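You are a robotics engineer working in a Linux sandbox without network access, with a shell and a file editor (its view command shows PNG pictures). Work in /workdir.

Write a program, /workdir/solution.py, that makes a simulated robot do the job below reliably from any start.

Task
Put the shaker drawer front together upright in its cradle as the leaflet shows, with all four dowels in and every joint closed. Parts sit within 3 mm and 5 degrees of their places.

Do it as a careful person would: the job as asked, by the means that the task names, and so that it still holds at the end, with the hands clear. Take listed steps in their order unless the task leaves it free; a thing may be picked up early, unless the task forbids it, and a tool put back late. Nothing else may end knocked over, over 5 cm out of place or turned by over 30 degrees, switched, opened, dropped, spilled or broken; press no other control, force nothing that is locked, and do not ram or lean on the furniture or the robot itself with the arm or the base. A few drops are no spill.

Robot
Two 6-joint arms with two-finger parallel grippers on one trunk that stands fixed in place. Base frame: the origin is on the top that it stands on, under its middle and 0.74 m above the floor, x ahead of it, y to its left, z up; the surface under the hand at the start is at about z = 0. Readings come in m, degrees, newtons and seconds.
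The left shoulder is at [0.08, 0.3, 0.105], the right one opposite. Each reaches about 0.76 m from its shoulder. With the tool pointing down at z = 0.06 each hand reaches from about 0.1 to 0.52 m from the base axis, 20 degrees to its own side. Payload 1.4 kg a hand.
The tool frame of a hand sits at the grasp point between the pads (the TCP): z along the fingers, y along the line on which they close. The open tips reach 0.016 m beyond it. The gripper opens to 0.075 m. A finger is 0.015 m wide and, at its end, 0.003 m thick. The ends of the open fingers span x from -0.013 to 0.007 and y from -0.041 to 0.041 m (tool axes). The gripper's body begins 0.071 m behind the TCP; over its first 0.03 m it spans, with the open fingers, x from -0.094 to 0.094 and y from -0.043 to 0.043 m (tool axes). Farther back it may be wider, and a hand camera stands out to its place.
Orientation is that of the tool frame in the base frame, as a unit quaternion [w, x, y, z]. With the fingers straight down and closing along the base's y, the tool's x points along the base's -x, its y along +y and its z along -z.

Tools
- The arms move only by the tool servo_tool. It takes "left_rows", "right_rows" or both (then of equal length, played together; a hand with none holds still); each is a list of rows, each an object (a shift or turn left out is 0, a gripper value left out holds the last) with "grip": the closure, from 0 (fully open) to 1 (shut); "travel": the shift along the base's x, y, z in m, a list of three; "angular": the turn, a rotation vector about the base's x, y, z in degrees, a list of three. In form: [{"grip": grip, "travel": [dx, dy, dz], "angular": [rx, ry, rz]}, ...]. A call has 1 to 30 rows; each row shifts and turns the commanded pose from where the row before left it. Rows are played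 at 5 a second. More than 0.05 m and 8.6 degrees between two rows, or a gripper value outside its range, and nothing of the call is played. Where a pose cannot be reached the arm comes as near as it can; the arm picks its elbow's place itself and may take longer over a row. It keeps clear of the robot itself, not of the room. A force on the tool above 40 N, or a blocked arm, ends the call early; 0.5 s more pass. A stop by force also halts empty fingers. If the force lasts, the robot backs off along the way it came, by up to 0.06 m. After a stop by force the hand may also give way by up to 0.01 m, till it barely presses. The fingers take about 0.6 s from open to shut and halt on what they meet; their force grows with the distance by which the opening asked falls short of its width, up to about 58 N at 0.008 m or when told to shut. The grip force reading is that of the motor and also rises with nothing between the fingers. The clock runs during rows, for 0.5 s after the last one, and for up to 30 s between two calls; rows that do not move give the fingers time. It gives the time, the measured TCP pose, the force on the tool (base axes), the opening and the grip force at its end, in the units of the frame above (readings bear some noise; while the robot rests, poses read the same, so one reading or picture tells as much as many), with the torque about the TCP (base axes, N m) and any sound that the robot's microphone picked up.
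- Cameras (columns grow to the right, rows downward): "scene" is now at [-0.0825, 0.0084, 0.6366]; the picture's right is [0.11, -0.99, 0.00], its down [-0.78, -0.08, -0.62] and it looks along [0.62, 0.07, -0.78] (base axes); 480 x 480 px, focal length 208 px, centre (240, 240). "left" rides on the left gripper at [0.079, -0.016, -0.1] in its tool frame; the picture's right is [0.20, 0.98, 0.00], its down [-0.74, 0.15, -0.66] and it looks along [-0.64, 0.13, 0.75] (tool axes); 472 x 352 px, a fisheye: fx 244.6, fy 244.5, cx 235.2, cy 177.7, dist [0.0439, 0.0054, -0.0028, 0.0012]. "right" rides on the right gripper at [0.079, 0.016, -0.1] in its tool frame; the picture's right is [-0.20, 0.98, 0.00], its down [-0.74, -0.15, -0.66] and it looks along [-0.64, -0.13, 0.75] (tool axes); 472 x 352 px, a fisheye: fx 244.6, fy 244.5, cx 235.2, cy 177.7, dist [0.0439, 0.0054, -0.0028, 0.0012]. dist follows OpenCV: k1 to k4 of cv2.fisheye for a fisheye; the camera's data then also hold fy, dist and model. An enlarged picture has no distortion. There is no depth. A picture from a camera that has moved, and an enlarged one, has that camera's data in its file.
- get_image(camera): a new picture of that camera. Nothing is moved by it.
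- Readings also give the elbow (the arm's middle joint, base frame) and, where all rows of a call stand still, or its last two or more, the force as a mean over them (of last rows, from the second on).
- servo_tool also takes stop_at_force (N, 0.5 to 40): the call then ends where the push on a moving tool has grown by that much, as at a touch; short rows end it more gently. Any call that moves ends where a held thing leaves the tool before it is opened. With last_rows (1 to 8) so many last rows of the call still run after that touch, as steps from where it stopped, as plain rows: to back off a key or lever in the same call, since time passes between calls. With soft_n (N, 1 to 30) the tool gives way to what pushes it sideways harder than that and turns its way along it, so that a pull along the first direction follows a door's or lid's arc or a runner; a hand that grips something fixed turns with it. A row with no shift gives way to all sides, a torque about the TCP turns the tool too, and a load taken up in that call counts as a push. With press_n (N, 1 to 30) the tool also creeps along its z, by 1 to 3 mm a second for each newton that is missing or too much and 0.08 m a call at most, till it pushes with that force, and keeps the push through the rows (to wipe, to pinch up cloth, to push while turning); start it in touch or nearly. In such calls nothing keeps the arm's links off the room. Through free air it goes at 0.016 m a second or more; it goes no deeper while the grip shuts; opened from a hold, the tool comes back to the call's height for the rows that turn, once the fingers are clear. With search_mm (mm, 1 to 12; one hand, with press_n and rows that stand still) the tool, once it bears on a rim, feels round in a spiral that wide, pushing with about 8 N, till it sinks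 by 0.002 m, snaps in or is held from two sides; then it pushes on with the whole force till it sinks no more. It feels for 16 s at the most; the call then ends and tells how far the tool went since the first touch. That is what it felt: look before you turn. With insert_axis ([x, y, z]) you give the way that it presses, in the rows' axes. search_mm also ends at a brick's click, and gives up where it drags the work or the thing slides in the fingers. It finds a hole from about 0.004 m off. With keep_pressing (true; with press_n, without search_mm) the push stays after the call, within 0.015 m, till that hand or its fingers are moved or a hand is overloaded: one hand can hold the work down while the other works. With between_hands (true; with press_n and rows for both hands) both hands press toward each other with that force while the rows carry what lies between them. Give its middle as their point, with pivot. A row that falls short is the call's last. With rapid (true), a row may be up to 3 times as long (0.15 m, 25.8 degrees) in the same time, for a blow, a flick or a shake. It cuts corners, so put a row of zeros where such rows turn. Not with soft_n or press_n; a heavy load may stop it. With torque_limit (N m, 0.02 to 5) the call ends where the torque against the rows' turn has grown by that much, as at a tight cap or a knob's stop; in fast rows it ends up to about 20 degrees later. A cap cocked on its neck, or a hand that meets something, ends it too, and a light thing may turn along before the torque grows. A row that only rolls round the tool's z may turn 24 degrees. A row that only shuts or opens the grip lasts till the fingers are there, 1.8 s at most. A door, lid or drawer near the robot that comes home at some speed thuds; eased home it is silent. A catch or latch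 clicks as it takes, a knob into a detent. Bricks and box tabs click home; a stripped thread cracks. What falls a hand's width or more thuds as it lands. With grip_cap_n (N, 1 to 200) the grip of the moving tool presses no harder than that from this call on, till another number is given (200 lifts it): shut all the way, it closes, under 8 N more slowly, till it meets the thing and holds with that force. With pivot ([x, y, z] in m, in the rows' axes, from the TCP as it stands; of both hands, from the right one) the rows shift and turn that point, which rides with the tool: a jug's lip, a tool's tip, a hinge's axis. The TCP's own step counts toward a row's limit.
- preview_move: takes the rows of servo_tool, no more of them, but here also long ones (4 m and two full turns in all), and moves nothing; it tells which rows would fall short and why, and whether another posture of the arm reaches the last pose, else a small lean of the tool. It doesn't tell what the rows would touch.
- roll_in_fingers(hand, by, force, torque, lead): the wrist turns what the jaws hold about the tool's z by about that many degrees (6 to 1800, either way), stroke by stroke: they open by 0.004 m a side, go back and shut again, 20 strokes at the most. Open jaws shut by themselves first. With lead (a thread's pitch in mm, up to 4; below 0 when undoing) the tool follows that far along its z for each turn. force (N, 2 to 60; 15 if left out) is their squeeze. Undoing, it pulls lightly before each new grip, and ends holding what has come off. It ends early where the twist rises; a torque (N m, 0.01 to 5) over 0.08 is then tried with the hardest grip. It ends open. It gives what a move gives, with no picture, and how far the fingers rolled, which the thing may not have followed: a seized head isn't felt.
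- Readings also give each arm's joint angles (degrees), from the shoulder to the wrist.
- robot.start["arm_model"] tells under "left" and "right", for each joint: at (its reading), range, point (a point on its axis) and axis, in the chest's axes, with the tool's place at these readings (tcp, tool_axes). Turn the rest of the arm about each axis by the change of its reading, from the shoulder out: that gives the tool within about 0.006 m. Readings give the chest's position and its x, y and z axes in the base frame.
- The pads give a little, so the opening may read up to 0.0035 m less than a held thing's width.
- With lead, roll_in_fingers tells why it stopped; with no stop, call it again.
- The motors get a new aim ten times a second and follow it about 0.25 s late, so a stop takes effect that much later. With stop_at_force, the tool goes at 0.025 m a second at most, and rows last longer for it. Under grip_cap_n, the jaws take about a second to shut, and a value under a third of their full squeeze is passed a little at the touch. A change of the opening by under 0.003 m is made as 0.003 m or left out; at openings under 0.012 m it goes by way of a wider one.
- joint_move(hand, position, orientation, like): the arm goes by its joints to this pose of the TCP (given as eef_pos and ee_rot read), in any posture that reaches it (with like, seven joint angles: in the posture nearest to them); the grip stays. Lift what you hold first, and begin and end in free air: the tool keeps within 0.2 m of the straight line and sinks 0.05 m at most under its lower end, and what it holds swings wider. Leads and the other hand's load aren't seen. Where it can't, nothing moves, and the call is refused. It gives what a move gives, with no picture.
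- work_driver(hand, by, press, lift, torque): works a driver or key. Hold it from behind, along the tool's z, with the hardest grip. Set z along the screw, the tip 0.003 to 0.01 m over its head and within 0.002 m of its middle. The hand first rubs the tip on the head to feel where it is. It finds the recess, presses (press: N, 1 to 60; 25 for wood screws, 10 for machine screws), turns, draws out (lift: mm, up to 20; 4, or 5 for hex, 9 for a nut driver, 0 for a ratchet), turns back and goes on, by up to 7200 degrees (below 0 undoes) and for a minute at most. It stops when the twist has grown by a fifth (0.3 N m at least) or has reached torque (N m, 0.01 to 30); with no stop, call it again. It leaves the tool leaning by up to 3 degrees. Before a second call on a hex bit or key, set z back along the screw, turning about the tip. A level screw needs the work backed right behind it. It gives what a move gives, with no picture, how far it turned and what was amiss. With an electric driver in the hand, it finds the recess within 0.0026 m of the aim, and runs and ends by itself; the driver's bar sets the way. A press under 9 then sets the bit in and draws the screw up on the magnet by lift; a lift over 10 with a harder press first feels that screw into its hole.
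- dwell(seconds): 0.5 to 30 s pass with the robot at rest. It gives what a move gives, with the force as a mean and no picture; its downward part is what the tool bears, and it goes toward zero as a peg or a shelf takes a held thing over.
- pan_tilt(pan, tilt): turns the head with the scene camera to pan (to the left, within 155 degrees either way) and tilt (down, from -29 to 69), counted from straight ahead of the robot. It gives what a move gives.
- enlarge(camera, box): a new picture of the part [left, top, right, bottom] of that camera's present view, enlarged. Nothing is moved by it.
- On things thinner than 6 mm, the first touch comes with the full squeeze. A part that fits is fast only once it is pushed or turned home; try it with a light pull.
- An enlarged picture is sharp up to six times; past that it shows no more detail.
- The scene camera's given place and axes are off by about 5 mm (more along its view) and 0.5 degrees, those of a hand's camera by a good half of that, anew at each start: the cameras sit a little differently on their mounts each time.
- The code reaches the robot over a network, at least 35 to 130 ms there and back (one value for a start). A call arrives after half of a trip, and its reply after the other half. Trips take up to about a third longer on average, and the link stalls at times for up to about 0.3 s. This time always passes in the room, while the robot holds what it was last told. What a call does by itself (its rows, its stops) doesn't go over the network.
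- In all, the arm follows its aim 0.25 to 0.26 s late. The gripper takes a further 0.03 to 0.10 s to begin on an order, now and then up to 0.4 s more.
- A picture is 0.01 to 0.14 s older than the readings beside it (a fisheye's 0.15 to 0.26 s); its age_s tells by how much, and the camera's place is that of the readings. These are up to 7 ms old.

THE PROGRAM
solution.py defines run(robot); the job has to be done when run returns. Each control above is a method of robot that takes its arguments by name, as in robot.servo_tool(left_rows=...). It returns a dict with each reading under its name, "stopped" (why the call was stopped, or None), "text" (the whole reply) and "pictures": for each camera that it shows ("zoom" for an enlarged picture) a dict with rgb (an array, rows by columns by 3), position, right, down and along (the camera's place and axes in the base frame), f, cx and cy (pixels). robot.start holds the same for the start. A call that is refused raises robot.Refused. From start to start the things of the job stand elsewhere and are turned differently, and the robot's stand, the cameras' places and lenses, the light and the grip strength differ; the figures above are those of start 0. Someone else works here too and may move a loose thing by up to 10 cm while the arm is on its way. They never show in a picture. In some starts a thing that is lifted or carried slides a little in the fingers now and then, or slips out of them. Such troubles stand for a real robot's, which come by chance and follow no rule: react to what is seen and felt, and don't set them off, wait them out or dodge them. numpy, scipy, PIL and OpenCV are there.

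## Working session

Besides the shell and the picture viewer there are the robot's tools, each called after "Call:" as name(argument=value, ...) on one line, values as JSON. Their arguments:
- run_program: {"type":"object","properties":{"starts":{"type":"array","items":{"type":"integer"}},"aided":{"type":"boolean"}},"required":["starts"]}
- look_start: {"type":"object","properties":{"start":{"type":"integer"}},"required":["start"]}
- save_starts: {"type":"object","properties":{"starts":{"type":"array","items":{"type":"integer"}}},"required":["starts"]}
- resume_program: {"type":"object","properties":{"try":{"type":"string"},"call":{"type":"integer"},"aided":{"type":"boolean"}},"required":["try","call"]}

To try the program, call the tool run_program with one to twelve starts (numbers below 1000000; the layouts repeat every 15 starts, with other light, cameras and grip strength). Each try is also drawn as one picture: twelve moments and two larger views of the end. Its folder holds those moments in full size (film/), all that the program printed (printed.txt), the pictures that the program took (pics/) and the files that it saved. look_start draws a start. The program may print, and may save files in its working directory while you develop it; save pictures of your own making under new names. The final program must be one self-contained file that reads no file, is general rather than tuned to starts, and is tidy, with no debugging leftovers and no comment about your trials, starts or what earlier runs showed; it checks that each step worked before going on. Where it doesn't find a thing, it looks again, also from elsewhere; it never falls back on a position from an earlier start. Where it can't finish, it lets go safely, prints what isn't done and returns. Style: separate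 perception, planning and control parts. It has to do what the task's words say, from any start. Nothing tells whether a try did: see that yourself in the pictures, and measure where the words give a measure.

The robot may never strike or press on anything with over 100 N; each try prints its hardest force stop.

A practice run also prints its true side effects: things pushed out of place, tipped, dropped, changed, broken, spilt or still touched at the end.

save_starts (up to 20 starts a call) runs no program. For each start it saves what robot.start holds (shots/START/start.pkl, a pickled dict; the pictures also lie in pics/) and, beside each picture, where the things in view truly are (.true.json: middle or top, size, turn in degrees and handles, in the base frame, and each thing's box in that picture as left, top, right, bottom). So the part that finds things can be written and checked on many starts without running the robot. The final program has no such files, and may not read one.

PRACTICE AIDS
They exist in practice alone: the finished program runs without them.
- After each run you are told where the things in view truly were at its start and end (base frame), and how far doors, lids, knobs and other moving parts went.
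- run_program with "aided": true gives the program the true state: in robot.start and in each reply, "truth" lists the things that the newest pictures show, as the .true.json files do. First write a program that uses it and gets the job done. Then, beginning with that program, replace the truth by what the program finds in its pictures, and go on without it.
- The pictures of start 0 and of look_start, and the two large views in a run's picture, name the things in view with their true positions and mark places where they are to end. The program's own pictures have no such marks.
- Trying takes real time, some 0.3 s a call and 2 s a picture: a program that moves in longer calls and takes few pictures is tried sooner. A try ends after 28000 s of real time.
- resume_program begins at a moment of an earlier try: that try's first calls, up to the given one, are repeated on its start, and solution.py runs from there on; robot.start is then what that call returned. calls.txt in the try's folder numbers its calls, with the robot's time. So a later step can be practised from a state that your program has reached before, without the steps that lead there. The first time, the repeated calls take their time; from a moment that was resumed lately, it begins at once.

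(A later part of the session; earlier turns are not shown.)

```bash
cd /workdir && sed -n 420,520p src/i_job.py; cat src/f2_planner.py
```

```text
            self.fit(slot)
        return slot is not None

    def fit(self, slot):
        print(f"Fitting the {slot.name}.")
        if self.carrier() and self.carrier().held.shape is not slot.shape:
            return self.hands.set_down(self.carrier())
        prospects = self.planner.prospects(slot)
        if self.carrier() is None:
            self.fetch(slot, prospects)
        arm = self.pass_on(slot, prospects)
        fitting = Fitting(self, arm, slot)
        fitting.approach()
        fitting.enter()
        fitting.finish()
        if slot is self.slots[-1]:
            self.press(slot)

    def fetch(self, slot, prospects):
        if slot.shape is PANEL:
            self.bring_panels_near(slot, prospects)
        option = self.planner.pick(slot, prospects)
        if option is None:
            raise Setback(f"there is no part within reach for the {slot.name}")
        _, arm, part, grasp = option
        self.origin = part.frame, part.support
        self.hands.pick(arm, part, grasp)

    def bring_panels_near(self, slot, prospects):
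        holder = self.world.holders[1]
        later = [other for other in self.slots if other.shape is PANEL and other.part is None and other is not slot]
        if len(self.world.contents(holder)) == 1 + len(later):
            T = self.planner.better_place(holder, [prospects] + [self.planner.prospects(other) for other in later])
            if T is not None:
                self.hands.slide(holder, T)

    def pass_on(self, slot, prospects):
        """Hands the part over until it is held in a way that is good for placing. Returns the arm that holds it."""
        for _ in range(4):
            arm = self.carrier()
            costs, flips = self.planner.place_costs(arm, slot, [arm.grasp(GRASPS[slot.shape])])
            if costs[0] < prospects[arm][1] + 1.5:
                arm.held.frame.redefine(inverse(flips[0]))
                return arm
            self.hands.hand_over(arm, self.planner.onward(prospects[self.planner.other(arm)], GRASPS[slot.shape]))
        raise Setback(f"neither arm can place the {slot.name}")

    def mend(self, slot):
        """Presses a part that is not home, or takes hold of it again and seats it anew."""
        print(f"The {slot.name} is not home yet.")
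        slot.mendings += 1
        part, needs_hold = slot.part, slot.shape is MUNTIN or (slot.mendings == 3 and slot.shape is not DOWEL)
        option = needs_hold and not self.carrier() and self.planner.repick(part, self.planner.seat(slot))
        if not option:
            return self.press(slot)
        arm, grasp = option
        self.hands.grip(arm, part, grasp)
        self.origin, slot.part = (part.frame, part.support), None
        arm.take(part)
        Fitting(self, arm, slot).finish()

    def press(self, slot):
        """Presses on the top of a part, first where it stands highest."""
        part = slot.part
        points = np.array([(x, 0.0, slot.shape.high[2] * slot.nominal[2, 2]) for x in slot.seat.points])
        for point in points[np.argsort(-transform(part.frame.predict(), points)[:, 2])]:
            height = (transform(part.frame.predict(), point) - transform(self.planner.seat(slot), point))[2]
            self.hands.press(part, point, max(height, 0.0) + DOWEL_ROOM, slot.seat.press + 2 * max(slot.mendings - 1, 0))

    def wind_up(self):
        """Lays down what is still held and clears the hands."""
        for arm in self.arms:
            for _ in range(3):
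                with contextlib.suppress(Setback):
                    if arm.held:
                        self.hands.set_down(arm)
                    self.hands.park(arm)

    def faults(self):
        for slot in self.slots:
            if slot.part is None:
                yield f"the {slot.name} is not in"
            elif slot.part.seen < UNSEEN:
                yield f"the {slot.name} does not show in its place"
            elif not self.planner.is_home(slot):
                yield f"the {slot.name} is not quite home"


def run(robot):
    job = Job(robot)
    job.hands.raise_arms()
    job.work()
    job.wind_up()
    faults = list(job.faults())
    print("Not done: " + "; ".join(faults) + "." if faults else "The drawer front is together.")
from f_plans import *
# ======================================================================================
# Planning: which arm takes which part how
# ======================================================================================

HAND_OVER = 2.5  # the costs of these detours, in the terms of `strain`
SLIDING = 2.0
STOPPING_SHORT = {45 * MM: 2.5, 70 * MM: 6.0, 90 * MM: 10.0}  # letting a part go this high up in its grooves
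SLIDE_LIMITS = (38 * MM, 23 * DEG)  # how far from its own place a holder may be left
MEETING_SPACE = np.array([[0.12, -0.12, 0.16], [0.36, 0.12, 0.36]])


class Planner:
    """Weighs the ways in which the two arms can get a part from where it is to its slot."""

    def __init__(self, world, arms, bed):
        self.world, self.arms, self.bed = world, arms, bed
        self.fixtures = [Body("pole", POLE, Frame(shift(-0.1)))]
        self.random, self.whim = np.random.default_rng(0), 0.0

    def vary(self, costs):
        """With some whim, a plan that has failed is not made again in just the same way."""
        return costs + self.whim * self.random.random(np.shape(costs))

    def free_arms(self):
        return [arm for arm in self.arms if arm.held is None]

    def other(self, arm):
        return self.arms[1 - self.arms.index(arm)]

    def obstacles(self, arm, without=(), other_arm=True):
        bodies = [thing for thing in self.world.things() if thing is not arm.held and thing not in without]
        bodies += self.other(arm).bodies()[0 if other_arm else -1:]
        return Obstacles(bodies + self.fixtures, self.world.table)

    def space(self, arm, without=()):
        return Space(arm.chain, arm.spheres(), self.obstacles(arm, without))

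    def seat(self, slot):
        self.world.things()
        return slot.footing.axes(self.world.cradle, self.bed) @ slot.nominal

    def heights(self, slot, part):
        """How high the two ends of a part are above its seat."""
        seat, ends = self.seat(slot), ends_of(part.shape)
        return (transform(part.T, ends) - transform(seat, ends))[:, 2]

    def off_centre(self, slot, part):
        return abs((inverse(self.seat(slot)) @ part.T)[0, 3])

    def is_home(self, slot):
        is_centred = slot.shape is not MUNTIN or self.off_centre(slot, slot.part) < 2.2 * MM
        return is_centred and self.heights(slot, slot.part).max() < slot.seat.home

    def at_gate(self, slot, gate, above):
        """The pose of a part whose tips are this high over the mouths of a gate."""
        self.world.things()
        axes = gate.axes(self.world.cradle, self.bed)
        rise = np.mean(gate.mouths(self.world.cradle)[:, 2] - transform(axes, gate.points)[:, 2])
        return shift(z=rise) @ axes @ gate.offset(above) @ slot.nominal

    def holding_costs(self, arm, shape, poses, grasps, without=()):
        obstacles = self.obstacles(arm, without, False)
        return reach_costs(arm.chain, arm.camera.relative[:3, 3], obstacles, shape, poses, grasps)

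    def pick_costs(self, arm, part, grasps):
        return self.holding_costs(arm, part.shape, [part.T, shift(z=PICK_LIFT) @ part.T], grasps, [part])

    def place_costs(self, arm, slot, grasps):
        first, last = slot.gates[0], slot.gates[-1]
        way_in = [self.at_gate(slot, first, slot.clear + 6 * MM), self.at_gate(slot, last, 0.0)]
        carried_parts = [other.held for other in self.arms]
        costs, flips = self.holding_costs(arm, slot.shape, [self.seat(slot)] + way_in, grasps, carried_parts)
        for height, extra in STOPPING_SHORT.items():
            if height < last.height and extra < costs.min() + 3:
                poses = [shift(z=height) @ self.seat(slot)] + way_in
                short, short_flips = self.holding_costs(arm, slot.shape, poses, grasps, carried_parts)
                is_better = short + extra < costs
                costs[is_better], flips[is_better] = short[is_better] + extra, short_flips[is_better]
        return costs + [grasp.cost for grasp in grasps], flips

    def prospects(self, slot):
        """For each arm: the cost of placing with each grasp, and that of doing so after handing over."""
        direct = {arm: self.place_costs(arm, slot, GRASPS[slot.shape])[0] for arm in self.arms}
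        return {arm: (direct[arm], HAND_OVER + min(direct[self.other(arm)].min(), HAND_OVER + direct[arm].min()))
                for arm in self.arms}

    @staticmethod
    def onward(prospect, grasps):
        direct, detour = prospect
        return np.minimum(direct, detour + 0.3 * np.array([grasp.cost for grasp in grasps]))

    def loose_parts(self, shape):
        return [part for part in self.world.parts
                if part.shape is shape and part.frame and part.support in [None] + self.world.holders]

    def pick(self, slot, prospects):
        """The cost, the arm, the part and the grasp of the best way to begin; None if there is none."""
        grasps, options = GRASPS[slot.shape], []
        for arm, part in itertools.product(self.arms, self.loose_parts(slot.shape)):
            costs, flips = self.pick_costs(arm, part, grasps)
            costs = self.vary(costs + self.onward(prospects[arm], grasps)) + 5 * (part.seen < UNSEEN)
            best = costs.argmin()
            if np.isfinite(costs[best]):
                options.append((costs[best], arm, part, grasps[best].on(flips[best])))
        return min(options, key=lambda option: option[0], default=None)

    def repick(self, part, goal, without=()):
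        """The arm and the grasp for moving a part from where it stands to a pose nearby; None if there is none."""
        grasps, options = GRASPS[part.shape], []
        poses = [part.T, goal, shift(z=PICK_LIFT / 2) @ part.T]
        for arm in self.free_arms():
            costs, flips = self.holding_costs(arm, part.shape, poses, grasps, [part, *without])
            costs = self.vary(costs + [grasp.cost for grasp in grasps])
            best = costs.argmin()
            if np.isfinite(costs[best]):
                options.append((costs[best], arm, grasps[best].on(flips[best])))
        return min(options, key=lambda option: option[0])[1:] if options else None

    def pressing(self, point, force):
        """The arm, the tool's axes and the point of its shut fingers for pressing down on a point; None if there is none."""
        tilts, yaws = (a.ravel() * DEG for a in np.meshgrid(np.r_[-55:-5:5, 10:60:5], np.arange(0, 360, 10)))
        poses = np.tile(np.eye(4), (len(tilts), 1, 1))
        poses[:, :3, :3] = about(2, yaws) @ about(1, math.pi - tilts)
        tips = TIP_EDGES[(poses[:, 2, 0] > 0).astype(int)]
        poses[:, :3, 3] = point - np.einsum("nij,nj->ni", poses[:, :3, :3], tips)
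        options = []
        for arm in self.free_arms():
            q = arm.chain.solve(np.array([shift(z=above * MM) @ poses for above in (0, 20)]))
            centres, radii = tool_spheres(0.0, arm.camera.relative[:3, 3])
            behind = centres[:, 2] < -5 * MM
            gaps = Space(arm.chain, (centres[behind], radii[behind]), self.obstacles(arm, (), False)).clearance(q[0])
            costs = self.vary(strain(arm.chain.margin(q).min(0), gaps) + (tilts / (30 * DEG)) ** 2 + q[0, :, 4] ** 2)
            for i in np.flatnonzero(np.isfinite(costs)):
                urged = q[0, i] + arm.chain.force_torques(q[0, i], -force * UP, tips[i]) / STIFFNESS
                options.append((costs[i] + strain(arm.chain.margin(urged) + 3 * DEG), arm, poses[i, :3, :3], tips[i]))
        best = min(options, key=lambda option: option[0], default=[math.inf])
        return best[1:] if np.isfinite(best[0]) else None

    def lookout(self, arm, spot):
        """A posture, high over the table, in which the hand's camera looks at a spot; None if there is none."""
        q = self.random.uniform(arm.chain.low + 8 * DEG, arm.chain.high - 8 * DEG, (20000, 6))
        tools = arm.chain.forward(q)
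        cameras = tools @ arm.camera.relative
        misses = np.linalg.norm(cameras[:, :3, 3] + 0.35 * cameras[:, :3, 2] - spot, axis=1) + 0.1 * cameras[:, 2, 2]
        q = q[np.argsort(misses + (arm.chain.margin(q) < 5 * DEG) + (tools[:, 2, 3] < 0.2))[:40]]
        return next(iter(q[self.space(arm).clearance(q) > 30 * MM]), None)

    def resting_place(self, arm):
        """A pose of the tool in which its load lies low, just over a free part of the table; None if there is none."""
        poses = arm.chain.forward(self.random.uniform(arm.chain.low, arm.chain.high, (40000, 6)))
        heights = placed(poses, transform(arm.held.frame.relative, arm.held.shape.corners))[..., 2]
        poses[:, 2, 3] += 3 * MM - heights.min(1)
        q = arm.chain.solve(poses)
        is_unfit = (arm.chain.margin(q) < 8 * DEG) | (poses[:, 0, 3] < 0.1) | (poses[:, 2, 2] > -0.5)
        chosen = np.argsort(np.ptp(heights, axis=1) + is_unfit)[:600]
        space = self.space(arm)
        is_free = space.clearance(q[chosen]) > 1 * MM
        space.obstacles.table = None
        return next(iter(poses[chosen[is_free & (space.clearance(q[chosen]) > 30 * MM)]]), None)

    def better_place(self, holder, prospects):
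        """Where near its home a holder lets its parts be taken best, one for each of the prospects.

        None if no place is worth the sliding."""
        parts = self.world.contents(holder)
        grasps = GRASPS[parts[0].shape]
        onward = [{arm: self.onward(prospect[arm], grasps) for arm in self.arms} for prospect in prospects]

        def cost_at(T):
            costs = np.full((len(parts), len(onward)), 30.0)
            for (row, part), arm in itertools.product(enumerate(parts), self.arms):
                at = T @ part.frame.relative
                picking = reach_costs(arm.chain, None, None, part.shape, [at, shift(z=PICK_LIFT) @ at], grasps)[0]
                costs[row] = np.minimum(costs[row], [(picking + rest[arm]).min() for rest in onward])
            return min(costs[order, range(len(order))].sum() for order in itertools.permutations(range(len(parts))))

        reach, swing = SLIDE_LIMITS
        others = Obstacles([thing for thing in self.world.things() if thing is not holder and thing not in parts]
                           + [arm.bodies()[-1] for arm in self.arms])
        rim, options = holder.shape.skin(0.015), [(cost_at(holder.T) - SLIDING, None)]
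        shifts = [(0, 0)] + [share * reach * np.array([math.cos(a), math.sin(a)])
                             for share in (0.5, 1.0) for a in np.arange(0, 360, 30) * DEG]
        for (x, y), yaw in itertools.product(shifts, np.linspace(-swing, swing, 7)):
            T = shift(x, y) @ holder.home @ turn(z=yaw)
            gaps = others.gaps(placed(np.array([blend(holder.T, T, share) for share in (0, 0.5, 1)]), rim), 0.0)
            if gaps[1:].min() > min(gaps[0], 12 * MM):
                options.append((cost_at(T) + 0.4 * (math.hypot(x, y) / reach) ** 2 + 0.4 * (yaw / swing) ** 2, T))
        return min(options, key=lambda option: option[0])[1]

    def meeting(self, giver, costs):
        """A posture in which the giver can hand its part over, and the grasp, cheap by `costs`, to take it with."""
        taker, part = self.other(giver), giver.held
        options = self._second_grasps(giver, costs)
        poses = np.tile(np.eye(4), (20000, 1, 1))
        poses[:, :3, :3] = Rotation.random(len(poses), random_state=0).as_matrix()
        poses[:, :3, 3] = self.random.uniform(*MEETING_SPACE, (len(poses), 3))
        poses = poses @ inverse(part.frame.relative)
        backs = np.array([shift(z=-back) for back in (0, BACK_OFF, 1.5 * BACK_OFF)])
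        giving = giver.chain.solve(poses @ backs[:2, None])
        chosen = np.flatnonzero(giver.chain.margin(giving).min(0) > 10 * DEG)
        chosen = chosen[Space(giver.chain, giver.spheres(), self.obstacles(giver, (), False)).clearance(giving[0, chosen])
                        > 30 * MM]
        if not options or not len(chosen):
            return None
        giving, poses = giving[:, chosen], poses[chosen]
        targets = (poses @ part.frame.relative)[:, None] @ np.array([grasp.T for grasp in options])
        taking = taker.chain.solve(targets @ backs[:, None, None])
        total = (strain(taker.chain.margin(taking).min(0)) + [grasp.cost for grasp in options]
                 + (strain(giver.chain.margin(giving).min(0)) + poses[:, 2, 2] + 5 * poses[:, 2, 3])[:, None]
                 + targets[..., 2, 2])
        bodies = [thing for thing in self.world.things() if thing is not part] + self.fixtures + giver.bodies()[-1:]
        spheres = tool_spheres(FULL_OPENING, taker.camera.relative[:3, 3])
        for row, column in zip(*np.unravel_index(np.argsort(total, axis=None)[:300], total.shape)):
            obstacles = Obstacles(bodies + link_bodies(giver.chain, giving[0, row]), self.world.table)
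            if np.isfinite(total[row, column]) and Space(taker.chain, spheres, obstacles).clearance(
                    taking[:, row, column]).min() > 25 * MM:
                return giving[0, row], options[column]
        return None

    def _second_grasps(self, giver, costs):
        """Grasps, with their costs, for which the giver's fingers leave room."""
        part = giver.held
        grasps = [Grasp(flip @ grasp.T, grasp.width, cost) for cost, grasp in zip(costs, GRASPS[part.shape])
                  if cost < costs.min() + 6 for flip in SYMMETRIES[part.shape]]
        grasps = [grasps[i] for i in self.random.permutation(len(grasps))[:1200]]
        if not grasps:
            return []
        gripper = Obstacles(gripper_bodies(Frame(np.eye(4)), giver.opening + FINGER_ROOM))
        centres, radii = tool_spheres(grasps[0].width + FINGER_ROOM, self.other(giver).camera.relative[:3, 3])
        poses = part.frame.relative @ np.array([grasp.T for grasp in grasps])
        apart = [poses] + [moved for back in (BACK_OFF / 2, BACK_OFF) for moved in (poses @ shift(z=-back), shift(z=back) @ poses)]
        gaps = np.min([gripper.gaps(placed(moved, centres), radii) for moved in apart], axis=0)
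        for grasp, crowding in zip(grasps, strain(np.inf, gaps / 2)):
            grasp.cost += crowding
        return sorted((grasp for grasp in grasps if np.isfinite(grasp.cost)), key=lambda grasp: grasp.cost)[:60]
```

```bash
cd /workdir && cat src/f_plans.py src/e_space.py
```

```text
from e_space import *
# ======================================================================================
# Planning: the places of the parts
# ======================================================================================

# For each kind of part: the pushes to try while it is held, the push of the fingertips afterwards, both in N,
# the x of the points that are pressed, and the greatest height over its seat at which it counts as home.
Seat = collections.namedtuple("Seat", "pushes press points home")
SEATS = {RAIL: Seat((3, 7, 12), 28, (-150 * MM, 150 * MM), 1.2 * MM),
         STILE: Seat((3, 7, 12, 18), 20, (-16 * MM,), 1.2 * MM),
         MUNTIN: Seat((3, 7, 12), 15, (0.0,), 1.2 * MM),
         PANEL: Seat((3, 7, 12), 15, (0.0,), 1.5 * MM),
         DOWEL: Seat((13, 19, 26), 32, (0.0,), 0.0)}


def about_point(point, T):
    return pose(None, point) @ T @ pose(None, -point)


def ends_of(shape):
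    """Points near the two ends of a part, in its own axes."""
    return np.array([[e * shape.high[0] * 0.85, 0, 0] for e in SIDES])


class Gate:
    """A place where a part on its way down has to enter what takes it, from no more than `play` mm off.

    `aims` lists each slot whose part takes it (None for the cradle) with the x and z of the mouth, in mm.
    The part gets there `height` mm above its seat, `aside` mm along x and tilted by `tilt` degrees about y.
    With a `pivot`, it comes down by turning about a point that many mm along x from the mouth."""

    def __init__(self, aims, height, play, aside=0.0, tilt=0.0, pivot=math.inf, depth=5.0):
        self.takers = [slot for slot, _, _ in aims]
        self.points = np.array([(x, 0, CRADLE_FLOOR + z) for _, x, z in aims]) * MM
        self.height, self.play, self.aside, self.depth = height * MM, play * MM, aside * MM, depth * MM
        self.tilt, self.pivot, self.tries = tilt * DEG, pivot * MM, 0

    def offset(self, above):
        """What takes the part from its seat to where its tips are this high over the mouths, in the cradle's axes."""
        tilted = about_point(self.points[0], turn(y=self.tilt + above / self.pivot))
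        return shift(z=above) @ tilted @ shift(self.aside, 0, self.height)

    def mouths(self, cradle):
        """Where the mouths truly are."""
        return np.array([transform(slot.assembly() if slot else cradle.T, point)
                         for slot, point in zip(self.takers, self.points)])

    def axes(self, cradle, bed):
        """The cradle's axes, moved in the level to fit the true mouths and the bottom rail `bed`."""
        found = transform(inverse(cradle.T), self.mouths(cradle))
        span = found[-1] - found[0] if len(found) > 1 else (inverse(cradle.T) @ bed.assembly())[:3, 0]
        return cradle.T @ flat_pose(*found.mean(0)[:2], math.atan2(span[1], span[0])) @ shift(*-self.points.mean(0)[:2])


class Slot:
    """The place of one part, in the cradle's axes, and the gates through which it has to be aimed on its way.

    The part is clear of everything `clear` mm above the first gate. The last gate, or else `footing`,
    tells where its seat truly is."""

    def __init__(self, name, shape, x, z, gates, clear=0.0, attitude=np.eye(4), footing=None):
        self.name, self.shape, self.gates, self.clear, self.seat = name, shape, gates, clear * MM, SEATS[shape]
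        self.footing = footing or gates[-1]
        self.nominal = shift(x * MM, 0, (CRADLE_FLOOR + z) * MM) @ attitude
        self.part, self.mendings = None, 0

    def assembly(self):
        """The cradle's axes as the part that sits here carries them."""
        return self.part.T @ inverse(self.nominal)


def panel_gates(e, muntin, stile):
    """A panel goes in one corner at a time: first into the muntin's groove, then into the stile's."""
    return [Gate([(muntin, e * 11, 140)], 99, 0.6, aside=e * 1.5, tilt=-e * 7.5, depth=7),
            Gate([(stile, e * 149, 140)], 99, 0.6, tilt=-e * 3.0, pivot=-e * 137)]


def assembly_steps():
    """The slots in the order of the leaflet."""
    names = {-1: "first", 1: "second"}
    bed = Slot("bottom rail", RAIL, 0, 25, [Gate([(None, e * 180, 22) for e in SIDES], 22, 2.5)])
    lower = {e: Slot(f"{names[e]} lower dowel", DOWEL, e * 165, 50, [Gate([(bed, e * 165, 50)], 19, 1.5)])
             for e in SIDES}
    stiles = {e: Slot(f"{names[e]} stile", STILE, e * 165, 95, [Gate([(lower[e], e * 165, 69)], 19, 1.5)], 8,
                      attitude=HALF_Z if e > 0 else np.eye(4)) for e in SIDES}
    muntin = Slot("muntin", MUNTIN, 0, 95, [Gate([(bed, 0, 50)], 8, 1.2)])
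    panels = [Slot(f"{names[e]} panel", PANEL, e * 80, 94.05, panel_gates(e, muntin, stiles[e]), 8,
                   footing=Gate([(bed, e * 80, 50)], 9, 0.6)) for e in SIDES]
    upper = {e: Slot(f"{names[e]} upper dowel", DOWEL, e * 165, 140, [Gate([(stiles[e], e * 165, 140)], 19, 1.5)], 8)
             for e in SIDES}
    top = Slot("top rail", RAIL, 0, 165, [Gate([(upper[e], e * 165, 159) for e in SIDES], 19, 1.5)], attitude=HALF_X)
    return [bed, *lower.values(), *stiles.values(), muntin, *panels, *upper.values(), top]


# ======================================================================================
# Planning: grasps
# ======================================================================================

FLIPS = np.array([np.eye(4), HALF_X, HALF_Y, HALF_Z])
SYMMETRIES = {RAIL: FLIPS[[0, 3]], STILE: FLIPS[:2], MUNTIN: FLIPS, PANEL: FLIPS,
              DOWEL: np.array([turn(z=a * DEG) @ flip for flip in FLIPS[:2] for a in range(0, 360, 10)])}
FULL_OPENING = 75 * MM
FINGER_ROOM = 16 * MM  # by which the fingers open wider than what they take
PICK_LIFT = 26 * MM
BACK_OFF = 70 * MM  # of a hand from a part that the other hand holds
TIP_EDGES = np.array([[3.0, 0, 10.6], [-8.0, 0, 10.6]]) * MM  # the middles of the edges of the shut fingers' end
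STIFFNESS = np.array([80.0, 80.0, 80.0, 10.0, 10.0, 10.0])  # of the joints, in N m a radian


class Grasp:
    """A pose of the tool on a part, the width that it holds, and how unwelcome it is."""

    def __init__(self, T, width, cost=0.0):
        self.T, self.width, self.cost = T, width, cost

    def on(self, flip):
        """The same grasp on the part turned over in a way that leaves it looking the same."""
        return Grasp(flip @ self.T, self.width, self.cost)


def pinches(attitude, points, width, tilts, set_back=(0,), cost=0.0):
    """Grasps from above that close along y, at points (x, z) of the part turned into this attitude."""
    return [Grasp(attitude @ shift(x * MM, 0, z * MM) @ turn(y=math.pi - tilt * DEG) @ shift(z=-back * MM), width * MM,
                  cost + (x / 60) ** 2 + min(((tilt - 15) / 30) ** 2, 2.0 + (tilt - 15) / 60) + 0.4 * back)
            for (x, z), tilt, back in itertools.product(points, range(*tilts, 5), set_back)]


def grasps_of(shape):
    quarter, upright = turn(z=math.pi / 2), np.eye(4)
    along_rail = range(-100, 101, 20)
    if shape is RAIL:
        grasps = [g for flip in FLIPS[:2] for g in pinches(flip, [(x, 6) for x in along_rail], 19, (-20, 70))]
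        grasps += [g for e in SIDES for g in pinches(turn(x=e * math.pi / 2), [(x, 4) for x in along_rail[1::2]], 50,
                                                     (-10, 45), cost=3.0)]
    elif shape is STILE:
        grasps = [g for flip in FLIPS[[0, 3]] for g in pinches(flip @ quarter, [(0, 30)], 50, (-20, 135), (0, 4))
                  + pinches(flip, [(0, 30)], 19, (-20, 135), cost=0.5)]
    elif shape is MUNTIN:
        grasps = (pinches(quarter, [(0, 30)], 40, (-20, 135), (0, 4))
                  + pinches(upright, [(0, 30)], 19, (-20, 135), cost=0.5))
    elif shape is PANEL:
        grasps = pinches(upright, list(itertools.product(range(-56, 57, 14), (42, 30, 18, 6))), 5.8, (-30, 115))
    else:
        grasps = pinches(upright, [(0, 15.5)], 9.5, (-20, 135), (0, 7))
    centres, radii = tool_spheres(0.0, np.array([0.079, 0.0, -0.1]))
    behind = radii > 0.01
    gaps = Obstacles([Body("part", shape, Frame(np.eye(4)))]).gaps(
        placed(np.array([g.T for g in grasps]), centres[behind]), radii[behind])
    return [grasp for grasp, gap in zip(grasps, gaps) if gap > 4 * MM]


GRASPS = {shape: grasps_of(shape) for shape in SYMMETRIES}


def strain(margins, gaps=NOTICED):
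    """How unwelcome postures are that come this near to the joints' limits and to other things."""
    cost = (np.maximum(14 * DEG - margins, 0) / (6 * DEG)) ** 2 + (np.maximum(12 * MM - gaps, 0) / (8 * MM)) ** 2
    return np.where((margins > 2 * DEG) & (gaps > 1 * MM), cost, np.inf)


def reach_costs(chain, camera, obstacles, shape, poses, grasps):
    """For each grasp: the least strain of holding the part in all these poses, and the turn of the part, among
    those that leave it looking the same, for which that holds. Without obstacles, only the joints count."""
    flips = SYMMETRIES[shape]
    q = chain.solve(np.array(poses)[:, None, None] @ flips[:, None] @ np.array([grasp.T for grasp in grasps]))
    margins = chain.margin(q).min(0)
    gaps, widths = np.full(margins.shape, NOTICED), np.array([grasp.width for grasp in grasps])
    for width in set(widths) if obstacles else ():
        chosen = (margins > 2 * DEG) & (widths == width)
        if chosen.any():
            space = Space(chain, tool_spheres(width + FINGER_ROOM, camera), obstacles)
            gaps[chosen] = np.min([space.clearance(postures[chosen]) for postures in q], axis=0)
    costs = strain(margins, gaps) + 0.1 * (q[0, ..., 4] ** 2 + q[0, ..., 5] ** 2)
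    return costs.min(0), flips[costs.argmin(0)]


def eased(chain, T, room=0.5 * DEG):
    """The tool pose T, leaned out from the shoulder as far as the joints need it."""
    out = unit((T[:3, 3] - chain.base) * [1, 1, 0])
    poses = np.array([about_point(T[:3, 3], pose(rotation(np.cross(out, UP) * a * DEG))) @ T for a in range(0, 60, 2)])
    return poses[np.argmax(np.minimum(chain.margin(chain.solve(poses)), room))]
from d_world import *
# ======================================================================================
# Planning: free space and paths through it
# ======================================================================================

PARKED = np.radians([0, -35, 95, 15, 0, 0])
LINKS = [Shape([box((-r, r), (-r, r), (-r, length + r), "robot")]) for r, length in ((42, 264), (38, 252), (45, 74))]
ARM_FOOT = Shape([box((-48, 48), (-48, 48), (0, 140), "robot"), box((-40, 40), (-100, 100), (0, 8), "robot")])
POLE = Shape([box((-25, 25), (-25, 25), (0, 700), "robot"), box((-50, 50), (-50, 50), (0, 60), "robot")])
STALK = Shape([box((-15, 70), (-22, 22), (-140, -112), "robot"), box((62, 96), (-32, 32), (-120, -83), "robot")])
NOTICED = 0.04  # clearances beyond this are all alike


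def gripper_bodies(tool, opening):
    """The gripper as bodies on the tool's frame."""
    fingers = [Body("finger", FINGERS[side], tool, shift(y=side * opening / 2)) for side in SIDES]
    return fingers + [Body("palm", PALM, tool), Body("camera", STALK, tool)]


def link_bodies(chain, q):
    """The links of an arm between its foot and its gripper."""
    pitches = (q[1], q[1] + q[2] - chain.elbow_kink, q[1:4].sum())
    return [Body("link", shape, Frame(pose(about(2, q[0]) @ about(1, pitch), place)))
            for shape, pitch, place in zip(LINKS, pitches, chain.joints_at(q))]


def tool_spheres(opening, camera):
    """Centres and radii of spheres that cover the gripper, in the tool's axes."""
    fingers = np.vstack([FINGERS[side].skin(0.012) + [0, side * opening / 2, 0] for side in SIDES])
    palm = np.array(list(itertools.product((-75, -40, -5), (-28, 0, 28), (-85,)))) * MM
    motor = np.array([(-44, 0, z) for z in (-115, -145)]) * MM
    stalk = np.linspace(motor[1], camera, 6)[2:-1]
    groups = ((fingers, np.clip(-0.08 * fingers[:, 2], 1 * MM, 4 * MM)), (palm, 0.026), (motor, 0.038),
              (stalk, 0.013), (camera[None], 0.022))
    return np.vstack([g for g, _ in groups]), np.concatenate([np.broadcast_to(r, len(g)) for g, r in groups])


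class Obstacles:
    """Bodies as sets of boxes, and perhaps the table, for telling how far spheres are from them."""

    def __init__(self, bodies, table=None):
        self.table, self.bodies = table, []
        for body in bodies:
            corners = body.corners()
            boxes = [(s.centre, s.half) for s in body.shape.solids]
            self.bodies.append((corners.min(0), corners.max(0), inverse(body.T), *map(np.array, zip(*boxes))))

    def gaps(self, centres, radii):
        """The least gap for each row of spheres."""
        gaps = np.full(centres.shape[:2], NOTICED)
        if self.table is not None:
            beyond = np.maximum(self.table[0, 1] - centres[..., 1], centres[..., 1] - self.table[1, 1])
            gaps = np.minimum(gaps, np.minimum(centres[..., 2] + 2 * MM, 0.08 - beyond) - radii)
        flat, reach = centres.reshape(-1, 3), np.broadcast_to(radii, gaps.shape).reshape(-1)
        low, high, gaps = flat - (reach + NOTICED)[:, None], flat + (reach + NOTICED)[:, None], gaps.reshape(-1)
        lowest, highest = low.min(0), high.max(0)
        for body_low, body_high, to_body, middles, halves in self.bodies:
            if (lowest < body_high).all() and (highest > body_low).all():
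                near = np.flatnonzero((low < body_high).all(1) & (high > body_low).all(1))
                out = np.abs(transform(to_body, flat[near])[:, None] - middles) - halves
                distance = np.linalg.norm(np.maximum(out, 0), axis=2) + np.minimum(out.max(2), 0)
                gaps[near] = np.minimum(gaps[near], distance.min(1) - reach[near])
        return gaps.reshape(centres.shape[:2]).min(1)


class Space:
    """Tells how clear one arm, with its gripper and load, is of the things around it."""

    def __init__(self, chain, spheres, obstacles):
        self.chain, self.obstacles = chain, obstacles
        self.centres, self.radii = spheres

    def clearance(self, q):
        """The least gap in each of the postures q."""
        tool, joints = placed(self.chain.forward(q), self.centres), self.chain.joints_at(q)
        share = np.linspace(0, 1, 7)[:, None]
        arm = np.concatenate([joints[:, i, None] * (1 - share) + joints[:, i + 1, None] * share for i in (0, 1)], 1)
        outward = (about(2, q[:, 0]) @ about(1, q[:, 1:4].sum(1)))[:, :, 0]
        wrist = np.stack([joints[:, 3], joints[:, 3] - 0.06 * outward], 1)
        foot = np.broadcast_to(self.chain.base * np.array([[1, 1, 0.3], [1, 1, 0.8]]), (len(q), 2, 3))
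        own = np.concatenate([foot, arm[:, :11]], 1)
        squares = (tool ** 2).sum(2)[:, :, None] + (own ** 2).sum(2)[:, None] - 2 * tool @ own.transpose(0, 2, 1)
        to_own = (np.sqrt(np.maximum(squares.min(2), 0)) - self.radii).min(1) - 0.048
        return np.minimum.reduce([to_own, self.obstacles.gaps(tool, self.radii),
                                  self.obstacles.gaps(np.concatenate([arm[:, 3:], wrist], 1), 0.045)])


def joint_line(a, b, step=2 * DEG):
    return np.linspace(a, b, 2 + int(np.abs(b - a).max() / step))


class PathFinder:
    """Joint paths that keep a wide berth, except near their ends, where less may be all there is."""

    def __init__(self, space, start, goal, berth, random):
        self.space, self.chain, self.ends, self.berth = space, space.chain, np.array([start, goal]), berth
        self.end_gaps = np.minimum(space.clearance(self.ends), berth) - 3 * MM
        self.end_margins = np.minimum(self.chain.margin(self.ends), 2 * DEG) - 0.5 * DEG
        self.random = random

    def is_free(self, a, b):
        q = joint_line(a, b)
        away = np.abs(q[:, None] - self.ends).max(2)
        if (self.chain.margin(q) < self.end_margins.min()).any():
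            return False
        wrists = self.chain.joints_at(q)[:, 3] - self.chain.base
        if (wrists[:, 0] * np.cos(q[:, 0]) + wrists[:, 1] * np.sin(q[:, 0]) < 0.06).any():
            return False
        needed = np.minimum((self.end_gaps + 0.05 * away).min(1), self.berth)
        return all((self.space.clearance(q[part]) >= needed[part]).all()
                   for part in (slice(2, None, 4), slice(None)) if len(q[part]))

    def find(self, tries=400):
        """Grows a tree of postures from either end until they meet. None if they do not."""
        start, goal = self.ends
        if self.is_free(start, goal):
            return [start, goal]
        for via in self._raised_routes():
            route = [start, *via, goal]
            if all(self.is_free(a, b) for a, b in zip(route, route[1:])):
                return self._shortened(route)
        trees = [[(end, None)] for end in self.ends]
        for attempt in range(tries):
            near = self.ends[attempt % 2] + self.random.normal(0, 0.1 + 0.5 * self.random.random(), 6)
            tip = self._grow(trees[attempt % 2], np.clip(near, self.chain.low, self.chain.high), 25 * DEG)
            joined = tip and self._grow(trees[1 - attempt % 2], tip[0], math.inf)
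            if joined:
                first, second = (tip, joined) if attempt % 2 == 0 else (joined, tip)
                return self._shortened(self._branch(first)[::-1] + self._branch(second)[1:])
        return None

    def _raised_routes(self):
        for lift in (10, 20, 35):
            yield [np.clip(q + np.radians([0, -lift, 0, 0, 0, 0]), self.chain.low, self.chain.high) for q in self.ends]

    def _grow(self, tree, toward, stride):
        parent = min(tree, key=lambda node: np.linalg.norm(node[0] - toward))
        q = parent[0] + (toward - parent[0]) * min(1.0, stride / max(np.abs(toward - parent[0]).max(), 1e-9))
        if not self.is_free(parent[0], q):
            return None
        tree.append((q, parent))
        return tree[-1]

    @staticmethod
    def _branch(node):
        postures = []
        while node:
            postures.append(node[0])
            node = node[1]
        return postures

    def _shortened(self, route):
        kept = [0]
        while kept[-1] < len(route) - 1:
            kept.append(next(i for i in range(len(route) - 1, kept[-1], -1)
                             if i == kept[-1] + 1 or self.is_free(route[kept[-1]], route[i])))
        return [route[i] for i in kept]
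```

```bash
cd /workdir && cat src/g_arms.py src/h_eyes.py
```

```text
from f2_planner import *
# ======================================================================================
# Control: the arms
# ======================================================================================

BLOCKED = 9.0  # an upward force, in N, that the joints' friction does not explain
ROW_SHIFT, ROW_TURN = 48 * MM, 8.3 * DEG  # the most that one row may hold


class Setback(Exception):
    """A step did not go as planned and has to be taken up again."""


class Stopped(Setback):
    """The robot ended a move early."""


class Dropped(Setback):
    """A part has left the fingers."""

    def __init__(self, part):
        super().__init__(f"a {part.name} slipped out of the fingers")
        self.part = part


def read_pose(reply, hand):
    w, x, y, z = reply[hand + "_ee_rot"]
    return pose(Rotation.from_quat([x, y, z, w]).as_matrix(), reply[hand + "_eef_pos"])


class Arm:
    """One arm: its readings, the pose that it was last told, where it truly is and what it holds."""

    def __init__(self, robot, hand):
        start = robot.start
        self.robot, self.hand, self.lead = robot, hand, np.zeros(6)
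        self.held, self.held_width, self.is_shut = None, 0.0, False
        nominal = Chain(start["arm_model"][hand], np.array(start["chest position"]))
        self.aim = read_pose(start, hand)
        self.tool = ToolPlacement(nominal, nominal.solve(self.aim))
        self.lens = Picture(start["pictures"][hand])
        self.camera = Placement(inverse(self.aim) @ self.lens.given, spread(2.8, 0.3), spread(0.01, 0.003), self.tool)
        self.lens.frame = self.camera
        self._absorb(start)

    @property
    def chain(self):
        return self.tool.chain

    @property
    def T(self):
        return self.tool.predict()

    def posture(self):
        return self.tool.q + self.tool.joint_errors(self.tool.q)

    def _absorb(self, reply):
        self.read = read_pose(reply, self.hand)
        self.tool.moved_to(self.tool.nominal.solve(self.read))
        self.opening, self.force = reply[self.hand + "_grip_width"], np.array(reply[self.hand + "_force"])

    def bodies(self):
        """The arm as bodies; the first two are its fingers and the last is its foot."""
        self.tool.predict()
        foot = Body("foot", ARM_FOOT, Frame(pose(None, self.chain.base * [1, 1, 0])))
        return gripper_bodies(self.tool, self.opening) + link_bodies(self.chain, self.posture()) + [foot]

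    def spheres(self):
        """Spheres that cover the gripper and its load, in the tool's axes."""
        centres, radii = tool_spheres(self.opening, self.camera.relative[:3, 3])
        if self.held is None:
            return centres, radii
        load = transform(self.held.frame.relative, self.held.shape.skin(0.015))
        return np.vstack([centres, load]), np.r_[radii, np.full(len(load), 1 * MM)]

    def play(self, aims, grip=None, still_rows=3):
        """Tells the arm these poses, in the terms of its readings, one a row, and lets it come to rest."""
        poses = [self.aim]
        for aim in list(aims) + [aims[-1]] * still_rows:
            start, step = poses[-1], step_between(poses[-1], aim)
            count = 1 + int(max(np.linalg.norm(step[:3]) / ROW_SHIFT, np.linalg.norm(step[3:]) / ROW_TURN))
            poses += [nudged(start, step * k / count) for k in range(1, count)] + [aim]
        for first in range(0, len(poses) - 1, 30):
            self._play_call(poses[first:first + 31], {} if grip is None else {"grip": grip})

    def _play_call(self, poses, grip):
        rows = [{"travel": (after[:3, 3] - before[:3, 3]).tolist(),
                 "angular": np.degrees(rotation_vector(after[:3, :3] @ before[:3, :3].T)).tolist(), **grip}
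                for before, after in zip(poses, poses[1:])]
        reply = self.robot.servo_tool(**{self.hand + "_rows": rows})
        self._absorb(reply)
        self.aim = poses[-1]
        if reply["stopped"]:
            self.aim, self.tool.push = self.read, 0.0
        if self.held and self.opening < self.held_width - 2.5 * MM:
            part, self.held = self.held, None
            raise Dropped(part)
        if reply["stopped"]:
            raise Stopped(f"the {self.hand} arm was stopped: {reply['stopped']}")

    def told(self):
        return self.tool.nominal.solve(self.aim)

    def follow(self, route, pace=1.0):
        """Runs through joint readings, evenly and with a gentle start and end."""
        nominal = self.tool.nominal
        q = np.vstack([joint_line(a, b, 1 * DEG) for a, b in zip([self.told(), *route], route)])
        poses = nominal.forward(q)
        turns = np.linalg.norm(rotation_vector(poses[:-1, :3, :3].transpose(0, 2, 1) @ poses[1:, :3, :3]), axis=1)
        shifts = np.linalg.norm(np.diff(poses[:, :3, 3], axis=0), axis=1)
        joints = np.abs(np.diff(q, axis=0)).max(1)
        lengths = np.r_[0, np.cumsum(np.maximum.reduce([shifts / 0.035, turns / (6.5 * DEG), joints / (7 * DEG)]))]
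        count = math.ceil(lengths[-1] / pace) + 2
        speeds = np.minimum(np.minimum(np.arange(count), np.arange(count)[::-1]) + 1.0, 3.0)
        stations = np.cumsum(speeds) / speeds.sum() * lengths[-1]
        self.play(nominal.forward(np.stack([np.interp(stations, lengths, joint) for joint in q.T], 1)))

    def readings_at(self, T):
        return self.tool.readings_for(self.chain.solve(T))

    def glide(self, T, pace=0.3):
        """Moves the tool along a straight line, with the command as far ahead of the joints as it is now."""
        start, lead = self.T, self.told() - self.tool.q
        count = 1 + int(np.linalg.norm(T[:3, 3] - start[:3, 3]) / (10 * MM))
        poses = [eased(self.chain, blend(start, T, k / count)) for k in range(1, count + 1)]
        self.follow([self.readings_at(between) + lead for between in poses], pace)

    def withdraw(self, way, pace=0.2):
        """Shifts the tool by this much, and makes up for what the joints' friction has held back."""
        goal = pose(None, way) @ self.T
        for _ in range(3):
            if (goal[:3, 3] - self.T[:3, 3]) @ unit(way) > 4 * MM:
                self.glide(goal, pace)

    @contextlib.contextmanager
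    def ready_to_withdraw(self, way):
        """Gets the tool clear by this shift if what is done meanwhile meets with a setback."""
        try:
            yield
        except Setback:
            self.bear_down([self.T], 0.0)
            if self.is_shut and self.held is None:
                self.open_to(self.opening + FINGER_ROOM)
            self.withdraw(way)
            raise

    def is_blocked(self):
        return self.force[2] > BLOCKED

    def misses(self, T, points):
        """How far points, given in the tool's axes, are from where they are with the tool at T."""
        return transform(self.T, points) - transform(T, points)

    def steer(self, T, points=np.zeros((1, 3)), tolerance=0.3 * MM, tries=6):
        """Urges the joints through their friction until the points stand as they do with the tool at T.

        Small errors of height and lean are left alone, as undoing them would turn the friction round."""
        for attempt in range(tries + 1):
            misses, pivot = self.misses(T, points), transform(self.T, points.mean(0))
            step, twist = -misses.mean(0), rotation_vector(T[:3, :3] @ self.T[:3, :3].T)
            step[2] *= abs(step[2]) > 1.5 * MM
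            twist[:2] *= np.linalg.norm(twist[:2]) > 0.6 * DEG
            miss = np.linalg.norm(misses[:, :2], axis=1).max()
            if self.is_blocked():
                return
            if attempt == tries or (miss < tolerance and not step[2] and not twist[:2].any()):
                self.lead = self.told() - self.tool.q
                return
            self.glide(pose(rotation(twist), pivot + step) @ pose(None, -pivot) @ self.T)

    def pushing(self, T, force, point=(0.0, 0.0, 0.0)):
        """How far each joint is to be told beyond its place for a point of the tool to push with a force."""
        return self.chain.force_torques(self.readings_at(T), force, point) / STIFFNESS

    def bear_down(self, poses, force, pace=0.25, point=(0.0, 0.0, 0.0)):
        """Goes through the tool poses with the lead that it had in free air, pushing down with this force, in N."""
        self.tool.loosen(abs(force - self.tool.push) / 10)
        self.tool.push = force
        with contextlib.suppress(Stopped):
            self.follow([self.readings_at(T) + self.lead + self.pushing(T, -force * UP, point) for T in poses], pace)

    def rock(self, T, points, force):
        """Keeps up the push at T while two points of the tool are pushed to and fro, out of step with each other."""
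        steady = self.readings_at(T) + self.lead + self.pushing(T, -self.tool.push * UP)
        beats = np.arange(27)[:, None]
        swell = np.minimum(1.0, np.minimum(beats + 1, beats[::-1]) / 5)
        q = steady + swell * sum(np.sin(2 * math.pi * beats / period) * self.pushing(T, force, point)
                                 for point, period in zip(points, (9, 13)))
        with contextlib.suppress(Stopped):
            self.play(self.tool.nominal.forward(q))

    def open_to(self, width):
        self.held, self.is_shut = None, False
        self.play([self.aim], 1 - min(width / FULL_OPENING, 1.0))

    def shut(self):
        self.is_shut = True
        self.play([self.aim], 1.0, 4)

    def grasp(self, known):
        """How the part is held now, at the cost of the most similar of the known grasps."""
        T = inverse(self.held.frame.relative)
        differences = SYMMETRIES[self.held.shape][:, None] @ np.array([grasp.T for grasp in known]) - T
        nearest = np.linalg.norm(differences * [1, 1, 1, 30], axis=(2, 3)).min(0).argmin()
        return Grasp(T, known[nearest].width, known[nearest].cost)

    def take(self, part):
        part.ride_on(self)
        self.held, self.held_width = part, self.opening
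        self.tool.loosen(0.7)
from g_arms import *
# ======================================================================================
# Control: taking pictures and bringing what is known up to date
# ======================================================================================

FOUND = 0.3  # the least merit of a search result that is followed up
UNCHECKED = 0.35  # counts as the share that was seen of such a result, until a picture shows enough of it
LYING = turn(x=math.pi / 2)
ATTITUDES = {LEAFLET: [shift(z=132 * MM) @ turn(x=-30 * DEG)],
             RAIL: [shift(z=25 * MM), shift(z=9.5 * MM) @ LYING],
             STILE: [shift(z=9.5 * MM) @ LYING, shift(z=25 * MM) @ turn(y=math.pi / 2)],
             MUNTIN: [shift(z=9.5 * MM) @ LYING, shift(z=20 * MM) @ turn(y=math.pi / 2)],
             PANEL: [shift(z=2.9 * MM) @ LYING],
             DOWEL: [shift(z=4.76 * MM) @ LYING]}


def around(spot, radius):
    return spot + radius * np.vstack([np.eye(3), -np.eye(3)])


class Eyes:
    """The three cameras."""

    def __init__(self, robot, world, arms):
        self.robot, self.world, self.arms = robot, world, arms
        head = Picture(robot.start["pictures"]["scene"])
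        head.frame = Placement(head.given, spread((5, 5, 8), 0.5), spread(0.03, 0.003))
        self.lenses = {"scene": head, **{arm.hand: arm.lens for arm in arms}}

    def sighting(self, pictures):
        return Sighting(self.world, [body for arm in self.arms for body in arm.bodies()], pictures)

    def _enlarged(self, camera, box):
        return self.robot.enlarge(camera=camera, box=[int(v) for v in box])["pictures"]["zoom"]

    def close_ups(self, camera, groups):
        """An enlarged picture around each group of points that is in view."""
        lens, pictures = self.lenses[camera], []
        size = np.array([lens.width, lens.height])
        for pixels in map(lens.project, groups):
            if lens.contains(pixels).any():
                low, high = np.maximum(pixels.min(0), 0), np.minimum(pixels.max(0), size)
                half = int(np.clip((high - low).max() / 2 + 3, 40, 110))
                middle = np.clip((low + high) / 2, half, size - half).astype(int)
                pictures.append(Picture(self._enlarged(camera, np.r_[middle - half, middle + half]), lens.frame))
        return pictures

    def overview(self):
        """A sharp picture of the whole table from the head."""
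        wide, lens = self.robot.get_image(camera="scene")["pictures"]["scene"], self.lenses["scene"]
        size = lens.width // 3
        top = np.clip(lens.project(np.array([0.7, 0.0, 0.15]))[1] - 10, 0, size)
        tiles = [self._enlarged("scene", (x, y, x + size, y + size)) for y in (top, top + size) for x in (0, size, 2 * size)]
        return Picture(mosaic(wide, tiles, 3), lens.frame)

    def survey(self):
        """Measures everything from the head, and searches the table for what is not where it should be."""
        world, pictures = self.world, [self.overview()]
        if world.table is None:
            world.set_table(TableMap(pictures[0]).table)
        if world.things():
            work = world.contents(world.cradle)
            groups = [thing.corners() for thing in world.things() if thing.seen < WELL_SEEN and thing not in work]
            groups += [around(transform(world.cradle.T, (e * 0.1, 0.0, 0.1)), 0.11) for e in SIDES if work]
            pictures += self.close_ups("scene", groups)
            for part in work:
                part.seen = 1.0
            sighting = self.sighting(pictures)
            sighting.fit(sighting.things, (6, 4, 3, 2))
            sighting.settle()
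        self.search("scene", pictures, world.misplaced())

    def search(self, camera, pictures, sought):
        """Searches the table for things in the first of the pictures. Returns those that were not found."""
        if not sought:
            return []
        world, table = self.world, TableMap(pictures[0], self.world.table)
        for thing in world.things():
            if shows(pictures[0], thing) and (thing.support or thing) not in sought:
                table.explain(thing.shape, thing.T)
        before = {thing: dict(vars(thing)) for thing in sought}
        needed = {thing: WELL_SEEN if thing.frame else UNCHECKED * (thing in world.parts) for thing in sought}
        fresh = [thing for thing in sought if self._find(table, thing)]
        if not fresh:
            return sought
        sighting = self.sighting(pictures + self.close_ups(camera, [part.corners() for part in fresh if part in world.parts]))
        sighting.fit([thing for thing in sighting.things if thing.support is None], (20, 14, 9, 6))
        for thing in fresh:
            if thing in world.holders + world.parts:
                sighting.search_near(thing)
        sighting.fit(sighting.things, (4, 3, 2))
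        for thing in fresh:
            thing.frame.put(thing.T)
        for part in world.parts:
            if part in fresh or part.support in fresh:
                self.tell_groove(sighting, part)
        sighting.fit(sighting.things, (3, 2))
        sighting.settle()
        found = [thing for thing in fresh if thing.seen >= needed[thing]]
        for thing in fresh:
            if thing not in found:
                vars(thing).update(before[thing])
            elif not before[thing]["frame"] or np.linalg.norm((thing.T - before[thing]["frame"].T)[:3, 3]) > 10 * MM:
                thing.home = thing.T
        return [thing for thing in sought if thing not in found]

    def _find(self, table, thing):
        """Stands a thing, with all that rests in it, where the picture shows its like. Tells whether it does."""
        parts = self.world.contents(thing)
        places = [part.frame.relative for part in parts] if thing.frame else [at for *_, at in CONTENTS.get(thing.shape, ())]
        contents = [(part.shape, at) for part, at in zip(parts, places) if part.shape is not DOWEL]
        yaw = heading(thing.T) if thing.frame and thing.shape is not LEAFLET else -math.pi / 2
        swing = 50 * DEG if thing.shape is LEAFLET else math.pi / 2
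        T, merit = max((table.find(thing.shape, attitude, contents, (yaw - swing, yaw + swing))
                        for attitude in ATTITUDES.get(thing.shape, [np.eye(4)])), key=lambda result: result[1])
        if merit < FOUND:
            return False
        thing.stand(T)
        thing.seen = UNCHECKED
        table.explain(thing.shape, T)
        for part, at in zip(parts, places):
            if part.frame is None:
                part.rest_in(thing, at)
            table.explain(part.shape, T @ at)
        return True

    @staticmethod
    def tell_groove(sighting, part):
        """Checks on which side of a loose part its groove is. Tells whether that is not the side believed so far."""
        if part.shape not in LOOK_ALIKES or isinstance(part.frame, Seating):
            return False
        return sighting.try_poses(part, [part.T @ LOOK_ALIKES[part.shape]], spread(0.5, 0.5), 12, (2, 2))

    def look(self, arm, spots=(), sought=(), from_head=True):
        """Measures the hand, its load and the things in its view.

        The spots get enlarged pictures. The load and the sought things may have moved, and are searched for."""
        wide = Picture(self.robot.get_image(camera=arm.hand)["pictures"][arm.hand], arm.camera)
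        sighting, unsure = self.sighting([wide]), [arm.held] * bool(arm.held) + list(sought)
        is_mount_unsure = arm.held is None and np.diag(arm.camera.covariance)[:3].min() > (1 * MM) ** 2
        fingers = [body for body in sighting.scene if body.name == "finger" and body.frame is arm.tool and is_mount_unsure]
        still = [thing for thing in sighting.things if thing not in unsure or thing.support not in (self.world.cradle, arm)]
        self._line_up(arm, sighting, still)
        sighting.fit(still + fingers, (14, 9, 6, 4, 3))
        groups = [around(spot, 0.03) for spot in spots]
        sighting.pictures += self.close_ups(arm.hand, groups)
        if from_head:
            corners = np.vstack([np.zeros((0, 3))] + [thing.corners() for thing in unsure])
            groups = [np.vstack([group, corners[np.linalg.norm(corners - spot, axis=1) < 0.19]])
                      for spot, group in zip(spots, groups)]
            sighting.pictures += self.close_ups("scene", groups or [thing.corners() for thing in sought])
        if len(sighting.pictures) > 1:
            sighting.fit(still + fingers, (6, 4))
        for thing in unsure:
            sighting.search_near(thing)
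        sighting.fit(sighting.things + fingers, (4, 3, 2))
        sighting.settle(fingers)
        return sighting

    @staticmethod
    def _line_up(arm, sighting, still):
        """Turns the tool, with all that rides on it, so that the still things lie roughly right in its picture."""
        wide = sighting.pictures[0]
        middle, offset = best_shift(wide, [thing for thing in still if shows(wide, thing)], sighting.scene, 44)
        seen, expected = wide.rays(np.array([middle + offset, middle]))
        eye = arm.camera.T[:3, 3]
        arm.tool.T = pose(None, eye) @ pose(rotation(np.cross(seen, expected))) @ pose(None, -eye) @ arm.tool.T
        for frame in [arm.camera] + ([arm.held.frame] if arm.held else []):
            frame.ride()
```

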